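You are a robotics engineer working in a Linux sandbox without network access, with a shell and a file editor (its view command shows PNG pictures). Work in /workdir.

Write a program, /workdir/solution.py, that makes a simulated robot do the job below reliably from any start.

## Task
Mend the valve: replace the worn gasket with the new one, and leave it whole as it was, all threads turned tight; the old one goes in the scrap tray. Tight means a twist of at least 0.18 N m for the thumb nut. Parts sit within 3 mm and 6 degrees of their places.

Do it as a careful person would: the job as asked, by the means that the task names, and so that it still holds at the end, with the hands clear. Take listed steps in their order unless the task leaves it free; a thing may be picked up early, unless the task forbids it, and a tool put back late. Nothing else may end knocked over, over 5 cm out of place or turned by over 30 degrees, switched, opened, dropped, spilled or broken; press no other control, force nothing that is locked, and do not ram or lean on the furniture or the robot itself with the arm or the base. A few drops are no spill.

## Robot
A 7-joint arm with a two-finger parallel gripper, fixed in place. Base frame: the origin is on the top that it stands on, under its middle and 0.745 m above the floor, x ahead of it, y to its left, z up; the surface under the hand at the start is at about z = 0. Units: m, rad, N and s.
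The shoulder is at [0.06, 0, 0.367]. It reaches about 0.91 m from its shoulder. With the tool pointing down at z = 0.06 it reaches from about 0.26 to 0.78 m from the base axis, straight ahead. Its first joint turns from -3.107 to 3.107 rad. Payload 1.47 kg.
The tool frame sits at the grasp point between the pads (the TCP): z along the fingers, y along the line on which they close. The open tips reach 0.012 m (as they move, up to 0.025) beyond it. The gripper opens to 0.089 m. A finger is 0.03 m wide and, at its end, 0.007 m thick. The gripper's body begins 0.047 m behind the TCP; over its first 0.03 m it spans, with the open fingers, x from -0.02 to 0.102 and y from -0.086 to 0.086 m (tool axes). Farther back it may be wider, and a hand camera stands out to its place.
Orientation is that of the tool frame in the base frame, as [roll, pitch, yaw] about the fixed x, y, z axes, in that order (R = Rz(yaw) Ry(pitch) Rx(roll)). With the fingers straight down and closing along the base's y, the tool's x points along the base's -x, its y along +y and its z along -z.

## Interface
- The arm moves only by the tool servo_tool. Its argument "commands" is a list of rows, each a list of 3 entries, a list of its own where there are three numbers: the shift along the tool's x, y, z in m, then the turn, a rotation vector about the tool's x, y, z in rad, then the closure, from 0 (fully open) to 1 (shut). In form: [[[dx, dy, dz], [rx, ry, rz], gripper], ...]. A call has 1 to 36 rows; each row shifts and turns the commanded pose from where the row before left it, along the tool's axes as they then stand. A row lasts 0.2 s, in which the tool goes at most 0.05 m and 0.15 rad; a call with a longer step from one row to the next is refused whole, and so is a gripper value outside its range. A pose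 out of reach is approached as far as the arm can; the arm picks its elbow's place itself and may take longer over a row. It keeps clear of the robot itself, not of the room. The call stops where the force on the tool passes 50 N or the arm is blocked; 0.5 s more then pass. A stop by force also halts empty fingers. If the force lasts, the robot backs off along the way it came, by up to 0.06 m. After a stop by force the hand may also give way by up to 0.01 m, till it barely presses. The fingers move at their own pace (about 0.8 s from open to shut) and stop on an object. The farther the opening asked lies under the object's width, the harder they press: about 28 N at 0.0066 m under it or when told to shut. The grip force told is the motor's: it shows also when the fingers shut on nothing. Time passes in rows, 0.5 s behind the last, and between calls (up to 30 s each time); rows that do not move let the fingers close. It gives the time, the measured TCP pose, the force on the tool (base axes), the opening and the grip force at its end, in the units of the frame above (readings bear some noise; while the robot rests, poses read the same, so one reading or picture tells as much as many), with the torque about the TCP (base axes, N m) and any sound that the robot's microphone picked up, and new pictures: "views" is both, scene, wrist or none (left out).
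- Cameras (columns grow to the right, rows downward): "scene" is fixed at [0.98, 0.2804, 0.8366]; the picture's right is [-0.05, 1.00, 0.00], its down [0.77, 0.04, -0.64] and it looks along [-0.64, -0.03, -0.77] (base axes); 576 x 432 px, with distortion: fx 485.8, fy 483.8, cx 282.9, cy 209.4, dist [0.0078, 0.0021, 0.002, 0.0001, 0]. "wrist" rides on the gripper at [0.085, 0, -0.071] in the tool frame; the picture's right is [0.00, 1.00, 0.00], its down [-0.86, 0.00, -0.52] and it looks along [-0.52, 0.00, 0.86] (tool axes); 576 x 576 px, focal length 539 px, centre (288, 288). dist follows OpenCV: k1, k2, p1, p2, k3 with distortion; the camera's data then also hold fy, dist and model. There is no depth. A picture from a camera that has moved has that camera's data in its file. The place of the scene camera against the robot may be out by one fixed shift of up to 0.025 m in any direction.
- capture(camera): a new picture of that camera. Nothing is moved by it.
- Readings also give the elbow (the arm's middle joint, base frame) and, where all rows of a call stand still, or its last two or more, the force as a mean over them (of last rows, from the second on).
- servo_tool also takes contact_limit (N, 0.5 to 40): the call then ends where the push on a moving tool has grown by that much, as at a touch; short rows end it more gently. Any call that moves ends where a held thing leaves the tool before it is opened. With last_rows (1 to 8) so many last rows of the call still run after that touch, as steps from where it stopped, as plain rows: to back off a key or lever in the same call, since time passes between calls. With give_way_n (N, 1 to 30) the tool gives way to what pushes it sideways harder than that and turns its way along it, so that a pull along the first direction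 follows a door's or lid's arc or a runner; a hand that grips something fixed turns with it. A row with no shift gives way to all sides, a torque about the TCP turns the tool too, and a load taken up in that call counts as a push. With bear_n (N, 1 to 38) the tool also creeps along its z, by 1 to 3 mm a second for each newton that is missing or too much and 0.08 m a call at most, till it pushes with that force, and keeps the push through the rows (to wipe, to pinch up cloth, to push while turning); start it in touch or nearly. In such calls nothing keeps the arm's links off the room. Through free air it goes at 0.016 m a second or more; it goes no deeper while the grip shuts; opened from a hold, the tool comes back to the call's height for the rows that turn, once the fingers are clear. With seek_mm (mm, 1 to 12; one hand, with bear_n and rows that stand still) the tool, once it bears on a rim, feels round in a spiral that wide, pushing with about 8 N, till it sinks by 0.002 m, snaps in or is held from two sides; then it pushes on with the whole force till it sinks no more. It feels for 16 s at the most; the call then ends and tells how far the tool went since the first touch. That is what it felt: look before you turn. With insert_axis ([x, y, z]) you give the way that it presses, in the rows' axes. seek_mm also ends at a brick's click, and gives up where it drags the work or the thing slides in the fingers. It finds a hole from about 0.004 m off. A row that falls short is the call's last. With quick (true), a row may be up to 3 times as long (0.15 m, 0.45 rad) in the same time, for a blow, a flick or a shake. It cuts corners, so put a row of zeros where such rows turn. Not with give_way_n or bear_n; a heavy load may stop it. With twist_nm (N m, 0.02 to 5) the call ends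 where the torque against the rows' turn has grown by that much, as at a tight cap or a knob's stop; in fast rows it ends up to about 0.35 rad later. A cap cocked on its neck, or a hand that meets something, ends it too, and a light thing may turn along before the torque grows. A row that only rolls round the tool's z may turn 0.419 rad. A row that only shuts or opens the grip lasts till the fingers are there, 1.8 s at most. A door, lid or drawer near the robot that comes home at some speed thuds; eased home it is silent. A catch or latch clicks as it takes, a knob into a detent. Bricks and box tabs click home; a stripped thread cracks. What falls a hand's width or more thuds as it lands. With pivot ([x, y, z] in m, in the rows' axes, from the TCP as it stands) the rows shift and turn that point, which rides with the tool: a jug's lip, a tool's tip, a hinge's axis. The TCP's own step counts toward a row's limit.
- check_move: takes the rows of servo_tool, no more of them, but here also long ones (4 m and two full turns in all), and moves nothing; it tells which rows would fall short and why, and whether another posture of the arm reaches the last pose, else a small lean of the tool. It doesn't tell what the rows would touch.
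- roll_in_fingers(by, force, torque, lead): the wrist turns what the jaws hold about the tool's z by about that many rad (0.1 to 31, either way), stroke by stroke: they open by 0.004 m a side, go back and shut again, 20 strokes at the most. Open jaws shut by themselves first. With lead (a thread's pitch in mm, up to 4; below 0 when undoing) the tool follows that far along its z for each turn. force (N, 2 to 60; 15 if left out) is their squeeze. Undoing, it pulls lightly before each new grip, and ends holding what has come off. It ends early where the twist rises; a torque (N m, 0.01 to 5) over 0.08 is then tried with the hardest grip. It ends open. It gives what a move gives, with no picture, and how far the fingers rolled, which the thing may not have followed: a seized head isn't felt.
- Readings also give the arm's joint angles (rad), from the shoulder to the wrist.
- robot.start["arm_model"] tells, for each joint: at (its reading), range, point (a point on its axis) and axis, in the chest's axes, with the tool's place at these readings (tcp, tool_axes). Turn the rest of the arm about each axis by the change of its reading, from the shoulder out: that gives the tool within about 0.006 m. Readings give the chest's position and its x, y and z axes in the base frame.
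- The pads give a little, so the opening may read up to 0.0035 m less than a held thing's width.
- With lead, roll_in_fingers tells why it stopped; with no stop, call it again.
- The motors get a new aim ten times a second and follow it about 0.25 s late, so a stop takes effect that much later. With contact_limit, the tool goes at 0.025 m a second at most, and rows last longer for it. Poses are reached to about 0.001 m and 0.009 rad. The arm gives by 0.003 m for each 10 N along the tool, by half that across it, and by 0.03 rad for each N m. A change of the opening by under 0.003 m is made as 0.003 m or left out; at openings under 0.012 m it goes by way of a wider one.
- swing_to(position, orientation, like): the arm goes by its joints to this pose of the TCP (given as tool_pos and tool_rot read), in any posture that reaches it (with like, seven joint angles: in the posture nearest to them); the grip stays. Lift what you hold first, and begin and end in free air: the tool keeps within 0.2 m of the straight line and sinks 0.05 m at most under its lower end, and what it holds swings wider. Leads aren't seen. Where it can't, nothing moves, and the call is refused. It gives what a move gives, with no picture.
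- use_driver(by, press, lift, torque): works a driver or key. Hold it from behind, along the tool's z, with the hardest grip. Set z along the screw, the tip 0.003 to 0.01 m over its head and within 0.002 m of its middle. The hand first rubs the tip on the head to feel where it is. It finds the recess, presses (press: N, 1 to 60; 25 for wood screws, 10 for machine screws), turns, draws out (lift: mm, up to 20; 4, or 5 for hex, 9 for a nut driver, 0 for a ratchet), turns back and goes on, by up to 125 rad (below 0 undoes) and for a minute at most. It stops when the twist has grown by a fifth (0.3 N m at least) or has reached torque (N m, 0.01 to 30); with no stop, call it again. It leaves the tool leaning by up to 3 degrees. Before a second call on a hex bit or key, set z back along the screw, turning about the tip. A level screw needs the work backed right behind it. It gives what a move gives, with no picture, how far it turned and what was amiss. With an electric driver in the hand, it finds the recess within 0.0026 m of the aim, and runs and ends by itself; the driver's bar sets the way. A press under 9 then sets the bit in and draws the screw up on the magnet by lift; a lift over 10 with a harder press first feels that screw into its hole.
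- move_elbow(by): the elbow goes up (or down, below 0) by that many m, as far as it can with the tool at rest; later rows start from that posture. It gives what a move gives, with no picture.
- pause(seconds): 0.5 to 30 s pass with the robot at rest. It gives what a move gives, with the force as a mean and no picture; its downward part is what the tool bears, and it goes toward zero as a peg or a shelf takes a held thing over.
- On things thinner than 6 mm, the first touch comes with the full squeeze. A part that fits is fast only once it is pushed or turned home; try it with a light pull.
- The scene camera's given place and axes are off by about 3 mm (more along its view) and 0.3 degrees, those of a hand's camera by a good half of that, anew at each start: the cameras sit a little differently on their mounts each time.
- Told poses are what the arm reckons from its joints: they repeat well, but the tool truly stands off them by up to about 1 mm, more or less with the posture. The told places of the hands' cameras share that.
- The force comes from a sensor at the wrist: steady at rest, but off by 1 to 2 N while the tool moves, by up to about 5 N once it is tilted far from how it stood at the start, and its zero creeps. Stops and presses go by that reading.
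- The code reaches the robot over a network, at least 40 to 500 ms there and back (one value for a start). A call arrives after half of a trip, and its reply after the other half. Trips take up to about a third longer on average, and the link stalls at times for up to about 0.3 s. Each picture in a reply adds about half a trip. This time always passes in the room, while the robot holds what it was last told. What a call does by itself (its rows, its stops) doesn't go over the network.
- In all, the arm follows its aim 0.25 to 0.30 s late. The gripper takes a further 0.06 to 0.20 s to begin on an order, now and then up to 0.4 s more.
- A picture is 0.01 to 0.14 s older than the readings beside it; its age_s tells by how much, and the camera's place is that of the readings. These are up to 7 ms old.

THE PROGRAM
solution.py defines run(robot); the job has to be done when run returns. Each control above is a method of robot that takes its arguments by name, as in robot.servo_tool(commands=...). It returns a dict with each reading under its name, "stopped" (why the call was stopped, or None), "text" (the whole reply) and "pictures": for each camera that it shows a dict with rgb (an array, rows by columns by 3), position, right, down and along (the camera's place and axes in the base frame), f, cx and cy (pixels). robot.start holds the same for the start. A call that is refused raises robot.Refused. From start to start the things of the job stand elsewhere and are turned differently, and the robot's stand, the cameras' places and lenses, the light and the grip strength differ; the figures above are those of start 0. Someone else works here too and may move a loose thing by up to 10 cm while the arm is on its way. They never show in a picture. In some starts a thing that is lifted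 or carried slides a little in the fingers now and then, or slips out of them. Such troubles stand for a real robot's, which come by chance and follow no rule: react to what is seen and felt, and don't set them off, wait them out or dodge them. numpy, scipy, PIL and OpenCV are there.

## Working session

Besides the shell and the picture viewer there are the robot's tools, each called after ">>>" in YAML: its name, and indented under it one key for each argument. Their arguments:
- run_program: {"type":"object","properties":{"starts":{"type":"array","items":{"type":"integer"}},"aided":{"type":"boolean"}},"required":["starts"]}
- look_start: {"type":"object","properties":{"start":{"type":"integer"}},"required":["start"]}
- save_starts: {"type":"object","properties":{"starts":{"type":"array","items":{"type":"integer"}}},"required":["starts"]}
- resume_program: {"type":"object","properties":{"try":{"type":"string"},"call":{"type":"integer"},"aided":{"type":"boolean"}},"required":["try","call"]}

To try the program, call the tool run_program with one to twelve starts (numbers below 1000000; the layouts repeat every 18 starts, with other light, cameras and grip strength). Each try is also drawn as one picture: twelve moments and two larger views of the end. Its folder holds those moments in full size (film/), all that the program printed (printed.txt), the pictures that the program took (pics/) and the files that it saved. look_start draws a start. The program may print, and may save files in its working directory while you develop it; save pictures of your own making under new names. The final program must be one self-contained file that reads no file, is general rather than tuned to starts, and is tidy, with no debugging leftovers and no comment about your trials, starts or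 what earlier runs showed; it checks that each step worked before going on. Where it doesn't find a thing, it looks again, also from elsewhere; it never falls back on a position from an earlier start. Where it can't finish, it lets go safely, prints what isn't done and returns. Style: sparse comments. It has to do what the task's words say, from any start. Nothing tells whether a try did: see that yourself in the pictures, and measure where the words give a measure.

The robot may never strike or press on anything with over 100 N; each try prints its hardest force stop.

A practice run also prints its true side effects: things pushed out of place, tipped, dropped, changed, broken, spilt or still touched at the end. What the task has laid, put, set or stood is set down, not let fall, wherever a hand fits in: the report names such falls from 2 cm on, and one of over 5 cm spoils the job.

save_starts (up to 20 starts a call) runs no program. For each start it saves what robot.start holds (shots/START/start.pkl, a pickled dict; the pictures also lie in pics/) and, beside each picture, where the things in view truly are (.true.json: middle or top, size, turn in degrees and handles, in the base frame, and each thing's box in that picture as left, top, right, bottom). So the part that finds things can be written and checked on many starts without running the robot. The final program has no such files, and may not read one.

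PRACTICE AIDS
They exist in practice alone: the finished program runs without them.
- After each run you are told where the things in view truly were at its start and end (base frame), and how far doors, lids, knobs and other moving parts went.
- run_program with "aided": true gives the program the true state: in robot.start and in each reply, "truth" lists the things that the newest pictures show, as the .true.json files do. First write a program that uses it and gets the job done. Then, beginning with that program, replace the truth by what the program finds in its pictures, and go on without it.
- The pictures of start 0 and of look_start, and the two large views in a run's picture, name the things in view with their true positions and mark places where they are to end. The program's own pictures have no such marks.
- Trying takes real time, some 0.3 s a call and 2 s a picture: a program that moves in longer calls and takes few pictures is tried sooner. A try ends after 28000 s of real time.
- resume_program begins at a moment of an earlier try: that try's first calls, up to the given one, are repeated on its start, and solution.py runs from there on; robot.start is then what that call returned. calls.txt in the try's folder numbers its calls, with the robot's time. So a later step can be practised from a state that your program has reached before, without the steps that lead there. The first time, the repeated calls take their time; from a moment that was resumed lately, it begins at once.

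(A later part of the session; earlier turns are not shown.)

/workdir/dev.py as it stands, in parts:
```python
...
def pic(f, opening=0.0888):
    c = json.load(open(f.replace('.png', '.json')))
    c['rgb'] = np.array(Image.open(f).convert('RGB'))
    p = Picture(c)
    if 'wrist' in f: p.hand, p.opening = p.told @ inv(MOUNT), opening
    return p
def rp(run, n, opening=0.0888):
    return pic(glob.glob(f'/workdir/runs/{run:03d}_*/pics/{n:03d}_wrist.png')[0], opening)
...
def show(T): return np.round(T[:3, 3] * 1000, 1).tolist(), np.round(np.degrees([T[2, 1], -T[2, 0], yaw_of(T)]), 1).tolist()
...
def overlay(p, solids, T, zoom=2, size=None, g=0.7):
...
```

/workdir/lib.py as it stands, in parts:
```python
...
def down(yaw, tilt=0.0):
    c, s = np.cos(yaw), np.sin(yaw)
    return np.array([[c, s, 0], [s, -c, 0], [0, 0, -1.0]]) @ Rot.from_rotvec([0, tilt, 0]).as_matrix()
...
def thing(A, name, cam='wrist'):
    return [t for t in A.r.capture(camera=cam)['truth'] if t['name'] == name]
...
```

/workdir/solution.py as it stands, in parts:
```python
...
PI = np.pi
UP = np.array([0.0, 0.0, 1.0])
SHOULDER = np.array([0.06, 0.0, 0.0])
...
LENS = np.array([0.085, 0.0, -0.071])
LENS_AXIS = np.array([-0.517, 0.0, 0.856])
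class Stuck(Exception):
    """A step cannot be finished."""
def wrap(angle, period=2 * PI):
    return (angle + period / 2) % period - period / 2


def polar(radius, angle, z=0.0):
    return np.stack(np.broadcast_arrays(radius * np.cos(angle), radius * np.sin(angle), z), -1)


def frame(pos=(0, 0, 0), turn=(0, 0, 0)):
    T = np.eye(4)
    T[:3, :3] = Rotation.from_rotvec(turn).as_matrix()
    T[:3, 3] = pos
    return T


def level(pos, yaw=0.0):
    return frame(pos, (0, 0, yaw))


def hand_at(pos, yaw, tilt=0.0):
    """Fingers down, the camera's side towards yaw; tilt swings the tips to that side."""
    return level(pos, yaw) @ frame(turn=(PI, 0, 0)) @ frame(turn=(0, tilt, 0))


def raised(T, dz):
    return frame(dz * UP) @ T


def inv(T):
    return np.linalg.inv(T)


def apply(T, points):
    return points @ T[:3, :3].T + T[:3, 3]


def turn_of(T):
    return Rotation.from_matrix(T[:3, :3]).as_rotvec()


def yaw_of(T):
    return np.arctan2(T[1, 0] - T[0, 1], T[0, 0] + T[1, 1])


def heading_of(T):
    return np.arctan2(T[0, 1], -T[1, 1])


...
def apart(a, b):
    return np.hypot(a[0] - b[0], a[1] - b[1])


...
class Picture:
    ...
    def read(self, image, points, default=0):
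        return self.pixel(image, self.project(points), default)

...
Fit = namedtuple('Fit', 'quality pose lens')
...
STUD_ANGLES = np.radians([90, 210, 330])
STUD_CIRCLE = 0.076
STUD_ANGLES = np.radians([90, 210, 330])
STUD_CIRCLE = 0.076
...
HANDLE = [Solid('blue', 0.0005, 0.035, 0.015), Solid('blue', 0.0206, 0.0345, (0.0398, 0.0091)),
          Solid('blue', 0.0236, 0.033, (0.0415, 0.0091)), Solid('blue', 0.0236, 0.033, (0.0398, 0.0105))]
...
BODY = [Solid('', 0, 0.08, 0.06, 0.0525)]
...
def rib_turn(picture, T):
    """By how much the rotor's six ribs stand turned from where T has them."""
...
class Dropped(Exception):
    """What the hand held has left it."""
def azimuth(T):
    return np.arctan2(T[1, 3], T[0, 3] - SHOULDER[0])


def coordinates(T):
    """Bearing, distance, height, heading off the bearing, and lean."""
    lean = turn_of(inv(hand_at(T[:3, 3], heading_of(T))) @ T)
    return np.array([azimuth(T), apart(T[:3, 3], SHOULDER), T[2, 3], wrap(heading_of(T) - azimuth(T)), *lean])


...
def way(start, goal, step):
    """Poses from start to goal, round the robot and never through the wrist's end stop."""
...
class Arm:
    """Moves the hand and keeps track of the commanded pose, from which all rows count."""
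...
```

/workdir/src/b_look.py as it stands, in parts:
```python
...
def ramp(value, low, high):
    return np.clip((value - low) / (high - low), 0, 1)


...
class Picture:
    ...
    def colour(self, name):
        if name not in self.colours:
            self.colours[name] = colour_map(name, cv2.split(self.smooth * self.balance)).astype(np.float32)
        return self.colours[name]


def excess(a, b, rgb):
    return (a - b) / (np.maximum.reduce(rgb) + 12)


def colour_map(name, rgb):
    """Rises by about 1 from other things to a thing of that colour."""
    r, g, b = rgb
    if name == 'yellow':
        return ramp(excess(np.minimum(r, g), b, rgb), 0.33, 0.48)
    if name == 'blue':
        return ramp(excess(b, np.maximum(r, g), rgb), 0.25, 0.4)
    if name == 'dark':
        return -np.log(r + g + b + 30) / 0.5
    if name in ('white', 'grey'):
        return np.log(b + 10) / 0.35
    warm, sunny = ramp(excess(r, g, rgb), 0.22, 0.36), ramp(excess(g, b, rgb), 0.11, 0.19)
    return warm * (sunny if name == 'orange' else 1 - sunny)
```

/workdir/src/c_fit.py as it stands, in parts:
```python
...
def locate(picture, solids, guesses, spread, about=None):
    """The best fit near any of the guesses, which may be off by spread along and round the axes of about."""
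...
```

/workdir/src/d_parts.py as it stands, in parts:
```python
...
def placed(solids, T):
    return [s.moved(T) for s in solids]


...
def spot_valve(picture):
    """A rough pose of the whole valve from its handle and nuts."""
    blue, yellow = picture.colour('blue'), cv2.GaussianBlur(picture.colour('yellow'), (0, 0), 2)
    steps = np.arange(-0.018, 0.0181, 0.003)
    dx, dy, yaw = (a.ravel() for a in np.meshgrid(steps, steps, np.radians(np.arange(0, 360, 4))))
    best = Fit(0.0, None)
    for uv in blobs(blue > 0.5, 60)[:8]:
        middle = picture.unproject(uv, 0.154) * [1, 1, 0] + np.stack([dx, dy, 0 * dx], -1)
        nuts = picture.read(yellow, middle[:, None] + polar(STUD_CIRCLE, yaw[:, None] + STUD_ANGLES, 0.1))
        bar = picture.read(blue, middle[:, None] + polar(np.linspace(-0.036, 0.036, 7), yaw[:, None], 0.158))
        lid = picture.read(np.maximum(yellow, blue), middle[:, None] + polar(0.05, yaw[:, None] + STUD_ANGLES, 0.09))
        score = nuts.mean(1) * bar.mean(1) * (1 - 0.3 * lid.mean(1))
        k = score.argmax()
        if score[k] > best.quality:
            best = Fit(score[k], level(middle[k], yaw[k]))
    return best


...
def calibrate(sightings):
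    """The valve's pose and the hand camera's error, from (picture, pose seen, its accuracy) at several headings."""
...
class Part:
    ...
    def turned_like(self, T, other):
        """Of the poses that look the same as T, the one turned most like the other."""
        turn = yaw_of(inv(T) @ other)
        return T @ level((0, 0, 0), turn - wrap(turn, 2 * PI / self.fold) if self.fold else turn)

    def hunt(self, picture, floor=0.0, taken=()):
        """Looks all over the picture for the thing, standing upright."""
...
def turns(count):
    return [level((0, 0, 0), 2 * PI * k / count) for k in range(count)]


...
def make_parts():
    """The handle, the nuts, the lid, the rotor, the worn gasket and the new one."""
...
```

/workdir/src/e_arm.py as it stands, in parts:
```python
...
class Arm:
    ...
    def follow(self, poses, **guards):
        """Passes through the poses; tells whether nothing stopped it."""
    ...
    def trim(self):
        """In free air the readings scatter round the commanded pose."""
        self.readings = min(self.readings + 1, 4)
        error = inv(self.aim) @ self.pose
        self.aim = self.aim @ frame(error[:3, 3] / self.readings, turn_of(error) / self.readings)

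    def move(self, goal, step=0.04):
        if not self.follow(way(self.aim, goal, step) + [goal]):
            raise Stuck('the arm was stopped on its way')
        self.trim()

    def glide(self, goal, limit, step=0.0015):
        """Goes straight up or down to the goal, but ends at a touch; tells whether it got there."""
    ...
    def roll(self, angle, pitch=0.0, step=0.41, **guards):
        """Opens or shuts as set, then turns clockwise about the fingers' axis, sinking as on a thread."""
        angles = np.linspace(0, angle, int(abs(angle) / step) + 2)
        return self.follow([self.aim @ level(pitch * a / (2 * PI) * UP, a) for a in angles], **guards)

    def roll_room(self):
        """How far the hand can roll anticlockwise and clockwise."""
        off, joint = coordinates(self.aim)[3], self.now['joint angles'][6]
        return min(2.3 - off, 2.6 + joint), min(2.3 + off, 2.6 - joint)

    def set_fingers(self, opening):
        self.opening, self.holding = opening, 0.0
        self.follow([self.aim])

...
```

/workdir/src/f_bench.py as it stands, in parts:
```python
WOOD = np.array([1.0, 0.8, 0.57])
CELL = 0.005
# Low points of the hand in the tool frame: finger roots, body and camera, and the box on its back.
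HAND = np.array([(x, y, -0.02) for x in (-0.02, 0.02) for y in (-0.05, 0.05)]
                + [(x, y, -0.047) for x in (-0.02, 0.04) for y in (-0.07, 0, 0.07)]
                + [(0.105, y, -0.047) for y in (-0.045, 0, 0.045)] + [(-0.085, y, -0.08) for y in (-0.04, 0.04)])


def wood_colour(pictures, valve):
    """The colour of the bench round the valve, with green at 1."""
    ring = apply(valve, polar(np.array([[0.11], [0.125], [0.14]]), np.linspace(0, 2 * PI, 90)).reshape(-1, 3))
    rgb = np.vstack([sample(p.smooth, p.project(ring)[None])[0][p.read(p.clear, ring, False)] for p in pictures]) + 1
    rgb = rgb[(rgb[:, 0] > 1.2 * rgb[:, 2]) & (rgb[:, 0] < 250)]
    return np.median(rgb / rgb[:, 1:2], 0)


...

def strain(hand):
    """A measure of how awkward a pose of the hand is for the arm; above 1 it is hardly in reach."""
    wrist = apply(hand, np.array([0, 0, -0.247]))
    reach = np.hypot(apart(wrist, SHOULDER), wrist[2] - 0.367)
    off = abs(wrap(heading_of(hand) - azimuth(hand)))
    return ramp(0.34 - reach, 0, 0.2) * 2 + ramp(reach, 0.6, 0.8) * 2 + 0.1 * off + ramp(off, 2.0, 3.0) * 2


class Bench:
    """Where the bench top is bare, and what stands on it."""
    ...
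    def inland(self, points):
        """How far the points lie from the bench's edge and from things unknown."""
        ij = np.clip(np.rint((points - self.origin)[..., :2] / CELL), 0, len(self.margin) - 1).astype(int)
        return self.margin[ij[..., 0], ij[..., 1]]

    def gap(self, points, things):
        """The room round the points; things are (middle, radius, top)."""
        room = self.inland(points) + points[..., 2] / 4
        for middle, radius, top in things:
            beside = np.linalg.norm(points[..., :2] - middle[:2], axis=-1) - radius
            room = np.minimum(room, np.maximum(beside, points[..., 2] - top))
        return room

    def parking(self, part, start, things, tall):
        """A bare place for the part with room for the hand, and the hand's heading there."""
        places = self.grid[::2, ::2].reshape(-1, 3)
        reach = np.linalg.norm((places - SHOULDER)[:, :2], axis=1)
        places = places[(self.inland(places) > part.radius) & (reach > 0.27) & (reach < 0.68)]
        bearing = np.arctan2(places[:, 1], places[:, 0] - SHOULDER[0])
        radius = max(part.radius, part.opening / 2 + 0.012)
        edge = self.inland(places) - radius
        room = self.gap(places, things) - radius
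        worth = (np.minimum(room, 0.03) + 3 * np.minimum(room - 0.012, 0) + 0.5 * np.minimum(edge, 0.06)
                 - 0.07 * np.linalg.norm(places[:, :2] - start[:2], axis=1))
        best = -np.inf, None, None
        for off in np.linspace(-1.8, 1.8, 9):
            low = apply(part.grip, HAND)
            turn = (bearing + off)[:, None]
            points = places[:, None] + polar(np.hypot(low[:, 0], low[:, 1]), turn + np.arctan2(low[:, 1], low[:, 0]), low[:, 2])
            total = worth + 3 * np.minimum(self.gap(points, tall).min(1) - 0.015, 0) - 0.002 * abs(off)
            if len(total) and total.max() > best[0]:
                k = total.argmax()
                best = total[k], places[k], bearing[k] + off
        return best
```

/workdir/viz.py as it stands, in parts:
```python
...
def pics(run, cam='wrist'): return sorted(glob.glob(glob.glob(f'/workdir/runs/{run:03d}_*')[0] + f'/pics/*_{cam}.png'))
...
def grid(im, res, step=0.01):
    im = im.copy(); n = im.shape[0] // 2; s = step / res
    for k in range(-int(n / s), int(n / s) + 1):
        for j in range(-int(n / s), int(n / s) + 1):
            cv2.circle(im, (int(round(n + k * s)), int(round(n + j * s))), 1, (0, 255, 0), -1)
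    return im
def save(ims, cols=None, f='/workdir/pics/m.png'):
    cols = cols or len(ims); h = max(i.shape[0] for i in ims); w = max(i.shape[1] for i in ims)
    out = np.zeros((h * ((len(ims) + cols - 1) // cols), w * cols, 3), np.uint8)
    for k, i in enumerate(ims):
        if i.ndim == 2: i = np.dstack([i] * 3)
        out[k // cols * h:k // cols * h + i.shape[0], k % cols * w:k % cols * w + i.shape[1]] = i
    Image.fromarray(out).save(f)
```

```bash
cd /workdir && python3 - <<'E'
s = open('src/f_bench.py').read()
s = s[:s.index('    def parking(')]
s = s.replace('''# Low points of the hand in the tool frame: finger roots, body and camera, and the box on its back.
HAND = np.array([(x, y, -0.02) for x in (-0.02, 0.02) for y in (-0.05, 0.05)]
                + [(x, y, -0.047) for x in (-0.02, 0.04) for y in (-0.07, 0, 0.07)]
                + [(0.105, y, -0.047) for y in (-0.045, 0, 0.045)] + [(-0.085, y, -0.08) for y in (-0.04, 0.04)])
''', '''# Low points of the hand in the tool frame: finger roots, body, camera, the box on its back, and wrist.
HAND = np.array([*product((-0.02, 0.02), (-0.05, 0.05), [-0.02]), *product((-0.02, 0.04), (-0.07, 0, 0.07), [-0.047]),
                 *product([0.105], (-0.045, 0, 0.045), [-0.047]), *product([-0.085], (-0.04, 0.04), [-0.08]),
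                 *product([-0.05], (-0.04, 0.04), (-0.16, -0.25))])
''')
s = s.replace('''def strain(hand):''', '''def fingertips(opening):
    return np.array(list(product((-0.015, 0.015), (-opening / 2 - 0.01, opening / 2 + 0.01), [0.025])))


def strain(hand):''')
s += '''    def parking(self, part, start, things):
        """A bare place for the part, with room for the hand there and on the way from start."""
        places = self.grid[::2, ::2].reshape(-1, 3)
        reach = np.linalg.norm((places - SHOULDER)[:, :2], axis=1)
        places = places[(self.inland(places) > part.radius) & (reach > 0.27) & (reach < 0.68)]
        if not len(places):
            raise Stuck(f'there is no room to set the {part.name} down')
        bearing = np.arctan2(places[:, 1], places[:, 0] - SHOULDER[0])
        radius = max(part.radius, part.opening / 2 + 0.012)
        room = self.gap(places, things) - radius
        lane = self.inland(places[:, None] + np.linspace(0, 0.8, 9)[:, None] * (start - places)[:, None]).min(1)
        low = apply(part.grips[0], HAND)
        headings = bearing[:, None, None] + np.linspace(-1.8, 1.8, 9)[:, None] + np.arctan2(low[:, 1], low[:, 0])
        hand = self.gap(places[:, None, None] + polar(np.hypot(low[:, 0], low[:, 1]), headings, low[:, 2]), things)
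        worth = (np.minimum(room, 0.03) + 3 * np.minimum(room - 0.012, 0) + 0.5 * np.minimum(lane - radius, 0.06)
                 + 3 * np.minimum(hand.min(2).max(1) - 0.015, 0) - 0.07 * np.linalg.norm((places - start)[:, :2], axis=1))
        return places[worth.argmax()]
'''
open('src/f_bench.py', 'w').write(s)
E
cat > src/g_job.py <<'E'


PITCH = 0.001
NUT_TURNS = 6.1
SEEN = 0.45


def viewpoint(point, distance, off=0.0):
    """A pose of the hand whose camera has the point in its middle."""
    tilt = np.interp(apart(point, SHOULDER), [0.3, 0.85], [0, 0.85])
    hand = hand_at((0, 0, 0), azimuth(frame(point)) + off, tilt)
    return frame(point - apply(hand, LENS + distance * LENS_AXIS)) @ hand


def differ(a, b):
    """How far apart two poses are, and by what angle."""
    return np.linalg.norm(a[:3, 3] - b[:3, 3]), np.linalg.norm(turn_of(inv(a) @ b))


class Job:
    def __init__(self, robot):
        self.arm = Arm(robot)
        self.handle, self.nuts, self.lid, self.rotor, self.worn, self.new = make_parts()
        self.parts = [self.handle, *self.nuts, self.lid, self.rotor, self.worn, self.new]
        self.valve = self.tray = self.bench = self.load = None

    # Looking round

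    def views(self, middle):
        """Pictures from high above, of the middle first and then of rings round it."""
        offsets = [np.zeros(3), *polar(0.2, np.arange(6) * PI / 3), *polar(0.38, np.arange(10) * PI / 5)]
        for point in middle * [1, 1, 0] + np.array(offsets):
            if 0.15 < apart(point, SHOULDER) < 0.95:
                hand = viewpoint(point, 0.45)
                hand[2, 3] = max(hand[2, 3], 0.32)
                self.travel(hand)
                yield self.arm.picture()

    def search(self, name, spot, least, middle, pictures=()):
        """The best sighting in the given pictures, or else the first one on a look round."""
        found = max(map(spot, pictures), key=lambda found: found.quality, default=Fit(0.0, None))
        views = self.views(middle)
        while found.quality < least:
            picture = next(views, None)
            if picture is None:
                raise Stuck(f'the {name} is nowhere to be seen')
            found = spot(picture)
        return found.pose

    def survey(self):
        arm = self.arm
        scene = arm.picture('scene')
        rough = self.search('valve', spot_valve, 0.35, SHOULDER + [0.4, 0, 0], [scene])
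        bearing, pictures = azimuth(rough), []
        station = SHOULDER + polar(max(apart(rough[:3, 3], SHOULDER), 0.36), bearing, 0.34)
        for heading in bearing + np.array([2.36, 0.79, -0.79, -2.36]):
            arm.move(hand_at(station + polar(0.04, heading), heading))
            pictures.append(arm.picture())
        arm.balance = (WOOD / WOOD[1] / wood_colour(pictures, rough)).astype(np.float32)
        for picture in pictures:
            picture.balance = arm.balance
        self.measure_valve(pictures, rough)
        at = self.valve[:3, 3]
        self.tray = self.search('scrap tray', spot_tray, 0.3, at, [*pictures, scene])
        for point in (self.tray[:3, 3] + at) / 2, self.tray[:3, 3]:
            self.travel(viewpoint(point, 0.45))
            pictures.append(arm.picture())
        self.tray = self.search('scrap tray', spot_tray, 0.7, self.tray[:3, 3], pictures)
        self.new.pose = self.search('new gasket', lambda p: self.new.hunt(p, at[2], [at]), 0.5, at, pictures)
        self.bench = Bench(self.valve, pictures, self.things())
        things = self.things()
        for part in (self.lid, self.rotor, self.handle, *self.nuts):
            part.parking = self.bench.parking(part, part.home[:3, 3], things)
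            things.append((part.parking, part.radius, part.height))

    def measure_valve(self, pictures, rough):
        """Finds the valve and the camera's own error together, from far and near at several headings."""
        arm, sightings = self.arm, []

        def sight(picture, guess, accuracy):
            found = locate(picture, VALVE, [guess], (0.004, 0.004, 0.002, 0, 0, 0.05))
            if found.quality > 0.55:
                sightings.append((picture, found.pose, accuracy))

        for picture in pictures:
            spotted = spot_valve(picture)
            if spotted.quality > 0.35:
                sight(picture, spotted.pose, 0.001)
        if not sightings:
            raise Stuck('the valve could not be made out')
        valve, _ = calibrate(sightings)
        for off in (-2.1, 0.0, 2.1):
            arm.move(hand_at(valve[:3, 3] + 0.215 * UP, azimuth(valve) + off))
            sight(arm.picture(), valve, 0.0003)
        self.valve, arm.lens = calibrate(sightings)
        for picture in pictures:
            picture.eye = picture.told @ arm.lens
        seats = [HANDLE_Z * UP, *polar(STUD_CIRCLE, STUD_ANGLES, NUT_Z), LID_Z * UP, ROTOR_Z * UP, GASKET_Z * UP]
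        for part, seat in zip(self.parts, seats):
            part.pose = part.home = self.valve @ frame(seat)

    def things(self, *without):
        """(middle, radius, top) of what is known to stand on the bench."""
        things = [(p.pose[:3, 3], p.radius, p.pose[2, 3] + p.height)
                  for p in self.parts if p.pose is not None and p not in without]
        if self.valve is not None:
            things += [(self.valve[:3, 3], 0.1, 0.02), (self.valve[:3, 3], 0.09, 0.098)]
        if self.tray is not None:
            things += [(corner, 0.055, 0.022) for corner in apply(self.tray, polar(0.052, PI / 4 + np.arange(4) * PI / 2))]
        return things

    # Seeing one part

    def match(self, part, picture, guess, spread, about=None):
        found = locate(picture, part.solids + placed(BODY, inv(guess) @ self.valve), [guess], spread, about)
        pose = part.turned_like(found.pose, guess)
        if part is self.rotor:
            pose = pose @ level((0, 0, 0), rib_turn(picture, pose))
        return Fit(found.quality, pose)

    def see(self, part):
        """Looks at the part from where the hand is; tells how far it is from where it was thought."""
        found = self.match(part, self.arm.picture(), part.pose, (0.003, 0.003, 0.0005, 0, 0, 0.08))
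        if found.quality < SEEN:
            return np.inf
        shift, _ = differ(found.pose, part.pose)
        part.pose = found.pose
        return shift

    def see_in_hand(self, part):
        """Measures how the part sits in the fingers."""
        picture, hand = self.arm.picture(), self.arm.pose
        pads = hand @ frame((0, 0, 0.015))
        still = self.match(part, picture, hand @ part.held, (0.001, 0.0005, 0.0007, 0.005, 0.01, 0.02), pads)
        slid = self.match(part, picture, hand @ part.held, (0.003, 0.001, 0.004, 0.02, 0.1, 0.08), pads)
        found = slid if slid.quality > still.quality + 0.04 else still
        if found.quality > SEEN:
            part.pose, part.held = found.pose, inv(hand) @ found.pose
        return found.quality > SEEN

    def find(self, part):
        others = [p.pose[:3, 3] for p in self.parts if p is not part]
        found = self.search(part.name, lambda p: part.hunt(p, self.valve[2, 3], others), 0.5, part.pose[:3, 3])
        part.pose = part.turned_like(found, part.pose)

    # Moving parts

    def travel(self, goal):
        """Goes up, across and down, so that the hand and its load pass over everything."""
        arm, load = self.arm, self.load
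        low = np.vstack([HAND, fingertips(arm.opening)])
        if load:
            rings = polar(np.array([[0.3], [0.65], [1]]) * load.radius, np.arange(16) * PI / 8).reshape(-1, 3)
            low = np.vstack([low, apply(load.held, rings)])
        points = np.vstack([apply(T, low) - T[2, 3] * UP for T in [arm.aim, *way(arm.aim, goal, 0.02)]])
        height = max(arm.aim[2, 3], goal[2, 3])
        for middle, radius, top in self.things(load):
            over = np.linalg.norm((points - middle)[:, :2], axis=1) < radius + 0.015
            height = np.max(top + 0.018 - points[over, 2], initial=height)
        for stop in raised(arm.aim, height - arm.aim[2, 3]), raised(goal, height - goal[2, 3]), goal:
            if max(differ(arm.aim, stop)) > 0.002:
                arm.move(stop)

    def awkward(self, part, pose, grip):
        """How hard it is to hold the part at that pose by that grip."""
        hand = pose @ grip
        beside = [thing for thing in self.things(part) if apart(thing[0], pose[:3, 3]) > thing[1]]
        room = self.bench.gap(apply(hand, np.vstack([HAND, fingertips(part.opening)])), beside).min()
        return strain(hand) + 100 * max(0.012 - room, 0)

    def best_grip(self, part, goals):
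        def cost(grip):
            novel = part.habit is not None and not np.allclose(grip, part.habit)
            return self.awkward(part, part.pose, grip) + min(self.awkward(part, T, grip) for T in goals) + 0.3 * novel
        return min(part.grips, key=cost)

    def reach(self, part, goals):
        """Brings the open fingers round the part, following it if it is moved meanwhile."""
        arm = self.arm
        for _ in range(8):
            grip = self.best_grip(part, goals)
            above = part.height + 0.008 - apply(grip, fingertips(part.opening))[:, 2].min()
            arm.opening = part.opening
            self.travel(raised(part.pose @ grip, above + 0.04))
            shift = self.see(part)
            if shift < 0.006:
                arm.move(raised(part.pose @ grip, above), 0.02)
                shift = self.see(part)
            if shift < 0.002:
                if arm.glide(part.pose @ grip, 5, 0.003) or arm.glide(part.pose @ grip, 8):
                    return grip
                arm.move(raised(arm.aim, above + 0.01), 0.02)
            elif shift == np.inf:
                self.find(part)
        raise Stuck(f'the fingers would not go round the {part.name}')

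    def pick(self, part, goals):
        arm = self.arm
        for _ in range(3):
            grip = self.reach(part, goals)
            part.held = inv(arm.pose) @ part.pose
            arm.set_fingers(0.0)
            if abs(arm.width - part.width) < 0.0035 and self.see_in_hand(part):
                arm.holding, self.load = arm.width, part
                return grip
            self.release(part)
        raise Stuck(f'the {part.name} could not be gripped')

    def release(self, part):
        self.load = None
        self.arm.set_fingers(part.opening)
        self.arm.move(raised(self.arm.aim, 0.04), 0.015)

    def put(self, part, goals, lead):
        """Lowers the held part onto the handiest of the goals; tells whether it got all the way down."""
        arm = self.arm
        goal = min(goals, key=lambda T: self.awkward(part, T, inv(part.held)))
        self.travel(raised(goal @ inv(part.held), lead + 0.008))
        for nudge in [np.zeros(3), np.zeros(3), *polar(0.001, np.arange(5) * 0.8 * PI)]:
            self.see_in_hand(part)
            hand = frame(nudge) @ goal @ inv(part.held)
            arm.move(raised(hand, lead + 0.003), 0.01)
            for limit in (4, 8):
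                arm.glide(raised(hand, -0.004), limit)
                part.pose = arm.pose @ part.held
                if part.pose[2, 3] < goal[2, 3] + 0.002:
                    return True
            arm.move(raised(hand, lead + 0.008), 0.01)
        return False

    def carry(self, part, goals, lead, loosen=None):
        """Takes the part to one of the goals and lets go of it there."""
        for _ in range(5):
            try:
                at_home = part.home is not None and differ(part.pose, part.home)[0] < 0.008
                grip = self.pick(part, goals())
                if at_home and part.habit is None:
                    part.home, part.habit = part.pose, grip
                if at_home and loosen:
                    loosen(part)
                self.arm.move(raised(self.arm.aim, part.lead + 0.008 if at_home else 0.02), 0.01)
                if not self.put(part, goals(), lead):
                    raise Stuck(f'the {part.name} would not go into its place')
                self.release(part)
                return
            except Dropped:
                self.load = None
                part.pose = self.arm.pose @ part.held
                self.find(part)
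        raise Stuck(f'the {part.name} kept slipping')

    def take_off(self, part, loosen=None):
        self.carry(part, lambda: [frame(part.parking) @ T for T in turns(18)], 0.004, loosen)

    def put_on(self, part, count=1, lift=0.0):
        self.carry(part, lambda: [raised(part.home, lift) @ T for T in turns(count)], part.lead)
        self.see(part)

    # The steps

    def pull_off(self, handle):
        self.arm.follow([raised(self.arm.aim, z) for z in np.arange(0.002, 0.021, 0.002)])

    def stroke(self, nut, sense, **guards):
        """Turns the nut by as much as the wrist allows: 1 does it up, -1 undoes it."""
        arm = self.arm
        arm.opening, arm.holding = nut.opening, 0.0
        arm.roll(-sense * arm.roll_room()[sense < 0])
        arm.trim()
        arm.aim, start = arm.aim, arm.aim
        arm.follow([hand_at(nut.pose[:3, 3] + 0.034 * UP, heading_of(arm.aim))])
        arm.opening, start = 0.0, coordinates(arm.aim)[3]
        free = arm.roll(sense * arm.roll_room()[sense > 0], PITCH, **guards)
        if arm.width < nut.width - 0.004:
            raise Dropped('the nut is not between the fingers')
        turned = coordinates(arm.aim)[3] - start
        nut.pose = raised(nut.pose, PITCH * turned / (2 * PI))
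        return free

    def unscrew(self, nut):
        arm = self.arm
        for _ in range(16):
            self.stroke(nut, -1)
            if nut.pose[2, 3] - nut.home[2, 3] > NUT_TURNS * PITCH:
                hand, nut.held = arm.aim, inv(arm.aim) @ nut.pose
                if arm.glide(raised(hand, 0.006), 6):
                    arm.holding = arm.width
                    return
                arm.glide(hand, 10)
        raise Stuck('a thumb nut would not come off')

    def screw_on(self, nut):
        arm = self.arm
        self.put_on(nut, 24, NUT_TURNS * PITCH)
        self.reach(nut, [nut.pose])
        for _ in range(16):
            if not self.stroke(nut, 1, twist_nm=0.18) and self.tighten(nut):
                self.release(nut)
                return
        raise Stuck('a thumb nut would not come tight')

    def tighten(self, nut):
        """Turns on in small steps until the twist holds; tells whether it does."""
        arm = self.arm
        if arm.roll_room()[1] < 1.5:
            arm.set_fingers(nut.opening)
            arm.roll(-1.5)
            arm.set_fingers(0.0)
        twists = []
        while len(twists) < 14 and (len(twists) < 3 or min(twists[-3:]) < 0.23):
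            arm.roll(0.1, PITCH)
            twists.append(arm.twist)
        return np.median(twists[-5:]) > 0.19

    def scrap(self):
        def goals():
            if self.load:
                self.travel(viewpoint(self.tray[:3, 3], 0.3))
                self.tray = self.search('scrap tray', spot_tray, 0.4, self.tray[:3, 3], [self.arm.picture()])
            return [raised(self.tray, 0.004) @ T for T in turns(18)]
        self.carry(self.worn, goals, 0.022)
        self.new.home = self.worn.home
        self.see(self.worn)

    def snap_on(self):
        arm, handle = self.arm, self.handle
        self.put_on(handle, lift=0.0007)
        top = handle.home @ hand_at((handle.height + 0.025) * UP, heading_of(inv(handle.home) @ arm.aim))
        arm.set_fingers(0.0)
        arm.glide(raised(top, -0.004), 3)
        for _ in range(3):
            arm.follow([arm.aim] * 20, bear_n=38, give_way_n=2)
            if 'snap' in arm.now['text']:
                break
        else:
            raise Stuck('the handle did not snap on')
        arm.move(raised(arm.aim, 0.04), 0.015)

    def steps(self):
        return [('look the valve over', self.survey),
                ('pull the handle off', lambda: self.take_off(self.handle, self.pull_off)),
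                *((f'undo nut {k + 1}', lambda nut=nut: self.take_off(nut, self.unscrew)) for k, nut in enumerate(self.nuts)),
                ('lift the lid off', lambda: self.take_off(self.lid)),
                ('lift the rotor out', lambda: self.take_off(self.rotor)),
                ('put the worn gasket in the scrap tray', self.scrap),
                ('fit the new gasket', lambda: self.put_on(self.new, 5)),
                ('put the rotor back', lambda: self.put_on(self.rotor)),
                ('put the lid back', lambda: self.put_on(self.lid)),
                *((f'do up nut {k + 1}', lambda nut=nut: self.screw_on(nut)) for k, nut in enumerate(self.nuts)),
                ('press the handle on', self.snap_on)]

    def withdraw(self):
        self.arm.move(raised(self.arm.aim, max(0.3 - self.arm.aim[2, 3], 0.01)))


def run(robot):
    job = Job(robot)
    steps = job.steps()
    try:
        while steps:
            steps[0][1]()
            steps.pop(0)
    except Stuck as reason:
        print(f'Stopped: {reason}. Not done: {", ".join(name for name, _ in steps)}.')
    job.withdraw()
E
cat > log.py <<'E'


# ---- development log ----
import time as _time
_T = {}
def _show(T):
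    return '%s %s' % (np.round(T[:3, 3] * 1000, 1).tolist(), np.round(np.degrees([T[2, 1], -T[2, 0], yaw_of(T)]), 1).tolist())
_NAMES = {'handle': 'valve handle', 'lid': 'valve lid', 'rotor': 'valve rotor'}
def _truth(part, pose):
    ts = [t for t in _T.get('now', []) if t['name'] == _NAMES.get(part.name, part.name) and 'centre' in t]
    if not ts: return ''
    t = min(ts, key=lambda t: apart(t['centre'], pose[:3, 3]))
    c = np.array(t['centre'], float)
    mine = apply(pose, np.array([0, 0, part.height / 2]))
    if part.name == 'lid': mine = mine + polar(0.014, np.radians(t['yaw'] + 90))
    dy = np.degrees(wrap(yaw_of(pose) - np.radians(t['yaw']), 2 * PI / 5 if part.fold == 5 else 2 * PI)) if part.fold else 0
    return '| true %s yaw %s tilt %s err %s dyaw %.1f' % (t['centre'], t['yaw'], t['tilt'], np.round((mine - c) * 1000, 1).tolist(), dy)
class _Robot:
    def __init__(self, robot): self._r = robot; self.n = 0
    def __getattr__(self, name):
        f = getattr(self._r, name)
        if name in ('start', 'Refused'): return f
        def call(**kw):
            self.n += 1; _T['n'] = self.n
            o = f(**kw)
            if 'time_s' in o: _T['t'] = o['time_s']
            if name == 'capture' and 'truth' in o: _T['now'] = o['truth']
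            heard = [l for l in o['text'].split('\n') if 'heard' in l]
            if name != 'capture' and (o.get('stopped') or heard):
                _p('   ', name, {k: v for k, v in kw.items() if k != 'commands'}, 'z', o['tool_pos'][2], 'F', o['force'], 'T', o['wrist_torque'][2], 'w', o['gripper_width'], heard, (o.get('stopped') or '')[:110])
            return o
        return call
def _p(*a): print('%3d %6.1f' % (_T.get('n', 0), _T.get('t', 0)), *a)
def _hook(cls, name, before=None, after=None):
    f = getattr(cls, name, None)
    if f is None: return
    def g(self, *a, **k):
        if before: before(self, *a, **k)
        r = f(self, *a, **k)
        if after: after(self, r, *a, **k)
        return r
    setattr(cls, name, g)
def _m(self, r, part, *a, **k): _T.setdefault('q', []).append(round(float(r.quality), 2))
def _q(): return _T.pop('q', [])
_hook(Job, 'match', after=_m)
_hook(Job, 'see', after=lambda s, r, part, *a, **k: _p('  see', part.name, _q(), 'shift %.1f' % (r * 1000), _show(part.pose), _truth(part, part.pose)))
def _ih(s, part): _T['held'] = part.held
_hook(Job, 'see_in_hand', before=_ih, after=lambda s, r, part: _p('  hand', part.name, _q(), 'chg', _show(inv(_T['held']) @ part.held), 'w', s.arm.width, s.arm.now['grip_force'], _truth(part, part.pose)))
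_hook(Job, 'find', before=lambda s, part, *a, **k: _p('FIND', part.name), after=lambda s, r, part, *a, **k: _p('  found', _show(part.pose), _truth(part, part.pose)))
_hook(Job, 'carry', before=lambda s, part, *a, **k: _p('CARRY', part.name))
_hook(Job, 'put', after=lambda s, r, part, *a, **k: _p('  put', r, _show(part.pose), 'home', part.home is not None and _show(part.home), 'q', s.arm.now['joint angles']))
_hook(Job, 'survey', after=lambda s, r: _p('valve', _show(s.valve), 'lens', np.round(s.arm.lens[:3, 3] * 1000, 1), np.round(turn_of(s.arm.lens) * 1000, 1), 'tray', _show(s.tray), 'new', _show(s.new.pose), 'park', [np.round(apply(inv(s.valve), p.parking)[:2], 2).tolist() for p in s.parts[:6]]))
def _tw(s, r, angle, *a, **k):
    if abs(angle) < 0.2: _T.setdefault('tw', []).append(s.twist)
_hook(Arm, 'roll', after=_tw)
_hook(Job, 'tighten', after=lambda s, r, nut: _p('  tighten', r, _T.pop('tw', []), 'z', round(nut.pose[2, 3] - nut.home[2, 3], 4), 'w', s.arm.width))
_run = run
def run(robot):
    t0 = _time.process_time()
    _run(_Robot(robot))
    _p('END cpu', round(_time.process_time() - t0))
E
cat > mk.sh <<'E'
#!/bin/sh
cd /workdir
if [ "$1" = final ]; then cat src/*.py > solution.py; else cat src/*.py log.py $1 > solution.py; fi
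python3 -m py_compile solution.py && wc -l solution.py
E
chmod +x mk.sh; ./mk.sh
```

```text
1179 solution.py
```

>>> run_program:
  starts: [15]
  aided: true

```text
start 15: the program ran to its end; ended at 104 s after 52 calls; force stops 0; side effects: none; picture: runs/020_start15/film.png
truly, at the start (base frame, m): new gasket middle [0.687, -0.006, 0.005], turned -159.0 degrees; valve lid middle [0.5, 0.099, 0.1], turned 0.0 degrees; thumb nut middle [0.5, 0.161, 0.095], turned 0.0 degrees; thumb nut middle [0.434, 0.047, 0.096], turned 0.0 degrees; thumb nut middle [0.566, 0.047, 0.096], turned 0.0 degrees; valve handle middle [0.5, 0.085, 0.145], turned 0.0 degrees; valve scrap top [0.865, 0.15, 0.004], turned 0.0 degrees
truly, at the end (base frame, m): new gasket middle [0.687, -0.006, 0.005], turned -159.0 degrees; valve lid middle [0.5, 0.099, 0.1], turned 0.0 degrees; thumb nut middle [0.5, 0.161, 0.095], turned 0.0 degrees; thumb nut middle [0.434, 0.047, 0.096], turned 0.0 degrees; thumb nut middle [0.566, 0.047, 0.096], turned 0.0 degrees; valve handle middle [0.5, 0.085, 0.145], turned 0.0 degrees; valve scrap top [0.865, 0.15, 0.004], turned 0.0 degrees; leaflet middle [0.632, 0.429, 0.133], turned 6.0 degrees
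 22   56.0 valve [500.6, 85.0, -0.0] [0.0, -0.0, 0.1] lens [-0.2 -0.1 -0.3] [-0.4 -0.1  0.1] tray [868.0, 150.4, 0.0] [0.0, -0.0, 0.0] new [687.7, -5.3, -0.2] [0.0, -0.0, 57.2] park [[0.16, 0.07], [0.09, 0.15], [-0.1, 0.16], [0.18, 0.17], [-0.21, 0.06], [-0.15, -0.1]]
 22   56.0 CARRY handle
 25   69.6   see handle [0.65] shift 0.3 [500.4, 84.9, 127.8] [0.0, -0.0, 0.1] | true [0.5, 0.085, 0.145] yaw 0.0 tilt 0 err [0.4, -0.1, 0.3] dyaw 0.1
 27   71.5   see handle [0.56] shift 0.5 [500.6, 85.0, 128.2] [0.0, -0.0, 0.1] | true [0.5, 0.085, 0.145] yaw 0.0 tilt 0 err [0.6, 0.0, 0.7] dyaw 0.1
 30   76.0   hand handle [0.35, 0.37] chg [0.0, -0.0, 0.0] [-0.0, -0.0, 0.0] w 0.03 27.8 | true [0.5, 0.085, 0.145] yaw 0.0 tilt 0 err [0.6, 0.0, 0.7] dyaw 0.1
 35   81.7   see handle [0.69] shift 0.2 [500.5, 85.2, 128.1] [0.0, -0.0, 0.1] | true [0.5, 0.085, 0.145] yaw 0.0 tilt 0 err [0.5, 0.2, 0.6] dyaw 0.1
 37   83.6   see handle [0.52] shift 0.2 [500.6, 85.0, 128.0] [0.0, -0.0, 0.1] | true [0.5, 0.085, 0.145] yaw 0.0 tilt 0 err [0.6, -0.0, 0.5] dyaw 0.1
 40   88.0   hand handle [0.39, 0.4] chg [0.0, 0.0, 0.0] [0.0, -0.0, 0.0] w 0.03 28.3 | true [0.5, 0.085, 0.145] yaw 0.0 tilt 0 err [0.6, -0.0, 0.5] dyaw 0.1
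 44   92.6   see handle [0.66] shift 0.2 [500.5, 85.2, 128.0] [0.0, -0.0, 0.1] | true [0.5, 0.085, 0.145] yaw 0.0 tilt 0 err [0.5, 0.2, 0.5] dyaw 0.1
 46   94.5   see handle [0.57] shift 0.4 [500.8, 85.0, 127.9] [0.0, -0.0, 0.1] | true [0.5, 0.085, 0.145] yaw 0.0 tilt 0 err [0.8, 0.0, 0.4] dyaw 0.1
 49   98.8   hand handle [0.39, 0.39] chg [-0.0, 0.0, 0.0] [0.0, 0.0, -0.0] w 0.03 27.9 | true [0.5, 0.085, 0.145] yaw 0.0 tilt 0 err [0.8, 0.0, 0.4] dyaw 0.1
Stopped: the handle could not be gripped. Not done: pull the handle off, undo nut 1, undo nut 2, undo nut 3, lift the lid off, lift the rotor out, put the worn gasket in the scrap tray, fit the new gasket, put the rotor back, put the lid back, do up nut 1, do up nut 2, do up nut 3, press the handle on.
 52  104.2 END cpu 17
```

```bash
cd /workdir && python3 - <<'E'
exec(open('/workdir/dev.py').read())
ims = []
for n, w in ((25, 0.048), (27, 0.048), (30, 0.03)):
    p = rp(20, n, w)
    f = locate(p, HANDLE, [level((0.5005, 0.085, 0.128))], (0.003, 0.003, 0.0005, 0, 0, 0.08))
    print(f.quality, show(f.pose))
    ims.append(overlay(p, HANDLE, f.pose, 2, 640))
save(ims)
E
```

```text
Traceback (most recent call last):
  File "<stdin>", line 4, in <module>
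  File "<string>", line 16, in rp
IndexError: list index out of range
```

View /workdir/pics/m.png

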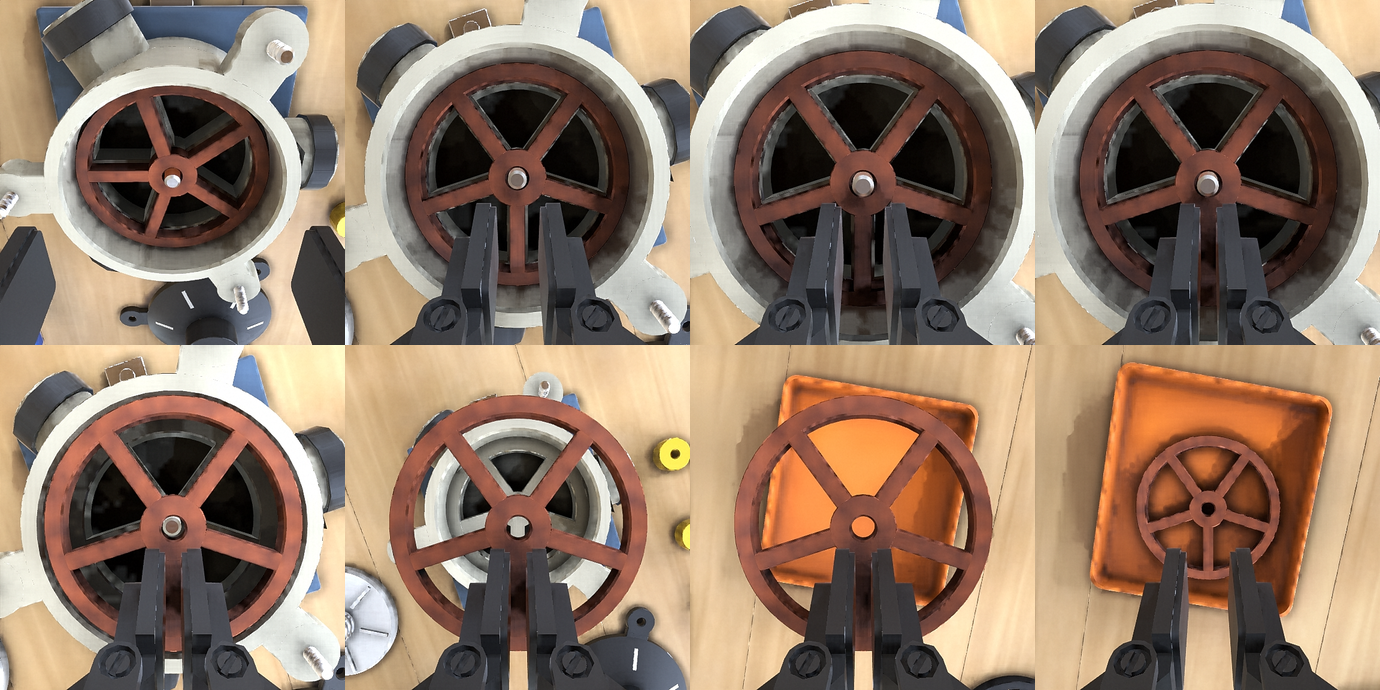

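```bash
cd /workdir && ls runs/020_start15/pics | grep png | tr '\n' ' '; python3 - <<'E'
exec(open('/workdir/dev.py').read())
ims = []
fs = sorted(glob.glob('runs/020_start15/pics/*wrist.png'))
for f, w in zip(fs[-3:], (0.048, 0.048, 0.03)):
    p = pic(f, w)
    f = locate(p, HANDLE, [level((0.5005, 0.085, 0.128))], (0.003, 0.003, 0.0005, 0, 0, 0.08))
    print(f.quality, show(f.pose))
    ims.append(overlay(p, HANDLE, f.pose, 2, 640))
save(ims)
E
```

```text
000_scene.png 000_wrist.png 001_scene.png 005_wrist.png 008_wrist.png 010_wrist.png 013_wrist.png 016_wrist.png 019_wrist.png 022_wrist.png 026_wrist.png 029_wrist.png 033_wrist.png 035_wrist.png 039_wrist.png 045_wrist.png 047_wrist.png 051_wrist.png 056_wrist.png 058_wrist.png 062_wrist.png 0.8198738 ([500.4, 84.9, 127.9], [0.0, -0.0, 0.0])
0.7154936 ([500.7, 84.8, 127.7], [0.0, -0.0, 0.0])
0.52671766 ([500.4, 84.8, 127.6], [0.0, -0.0, 0.0])
```

View /workdir/pics/m.png

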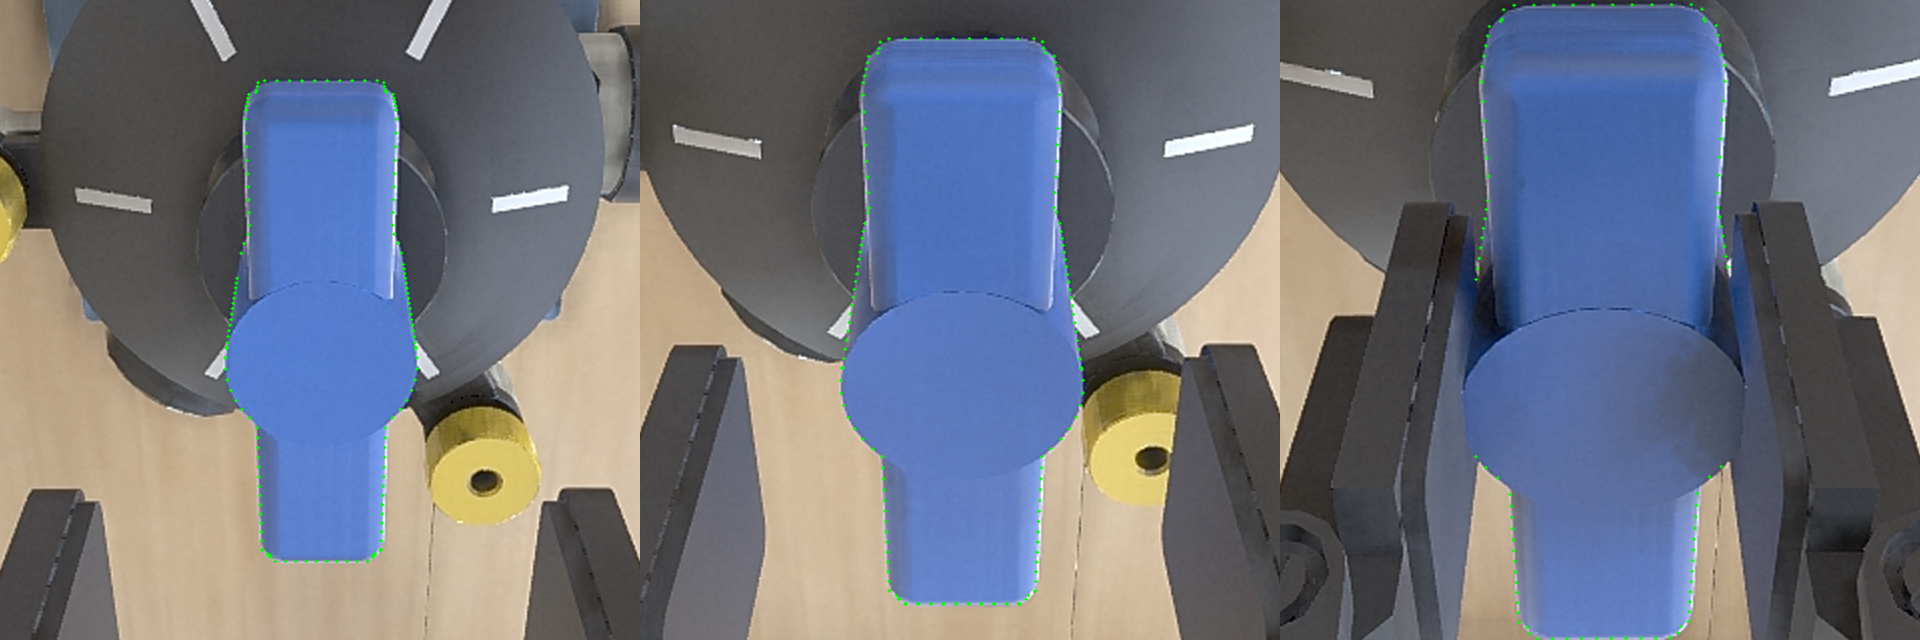

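```bash
cd /workdir && cat > ed.py <<'E'
def sub(f, a, b, n=1):
    f = f if '/' in f or f.endswith('.py') else __import__('glob').glob(f'/workdir/src/{f}_*.py')[0]
    s = open(f).read(); assert s.count(a) == n, (f, a, s.count(a)); open(f, 'w').write(s.replace(a, b))
E
python3 - <<'E'
from ed import sub
sub('b', "return ramp(excess(b, np.maximum(r, g), rgb), 0.25, 0.4)", "return 2 * ramp(excess(b, np.maximum(r, g), rgb), 0.03, 0.39)")
sub('d', "blue, yellow = picture.colour('blue'), cv2", "blue, yellow = ramp(picture.colour('blue'), 1.25, 2), cv2")
sub('g', "        arm.aim, start = arm.aim, arm.aim\n", "")
sub('log.py', "def _m(self, r, part, *a, **k): _T.setdefault('q', []).append(round(float(r.quality), 2))", '''_PICS = []
def _pic(s, p, *a, **k):
    p.index = len(_PICS)
    _PICS.append(dict(n=_T['n'], told=p.told, eye=p.eye, hand=p.hand, opening=p.opening, balance=p.balance, truth=_T.get('now'), matches=[]))
_hook(Arm, 'picture', after=_pic)
def _m(self, r, part, picture, *a, **k):
    _T.setdefault('q', []).append(round(float(r.quality), 2)); _T['pic'] = picture.index
    _PICS[picture.index]['matches'].append((part.name, a, tuple(r), self.valve))''')
sub('log.py', "def _q(): return _T.pop('q', [])", "def _q(): return '#%d %s' % (_T.get('pic', 0), _T.pop('q', []))")
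sub('log.py', "    _run(_Robot(robot))\n", "    try:\n        _run(_Robot(robot))\n    finally:\n        import pickle; pickle.dump(_PICS, open('pics.pkl', 'wb'))\n")
E
cat >> dev.py <<'E'
def rundir(run, s=None):
    return glob.glob(f'/workdir/runs/{run:03d}_start{"*" if s is None else s}')[0]
def logged(run, s=None):
    d = rundir(run, s)
    meta = pickle.load(open(glob.glob(d + '/**/pics.pkl', recursive=True)[0], 'rb'))
    fs = sorted(glob.glob(d + '/pics/*.png'), key=lambda f: int(f.split('/')[-1].split('_')[0]))[-len(meta):]
    return list(zip(fs, meta))
def lp(entry):
    f, m = entry
    p = pic(f); p.told, p.eye, p.hand, p.opening, p.balance = m['told'], m['eye'], m['hand'], m['opening'], m['balance']
    return p
E
./mk.sh
```

```text
1188 solution.py
```

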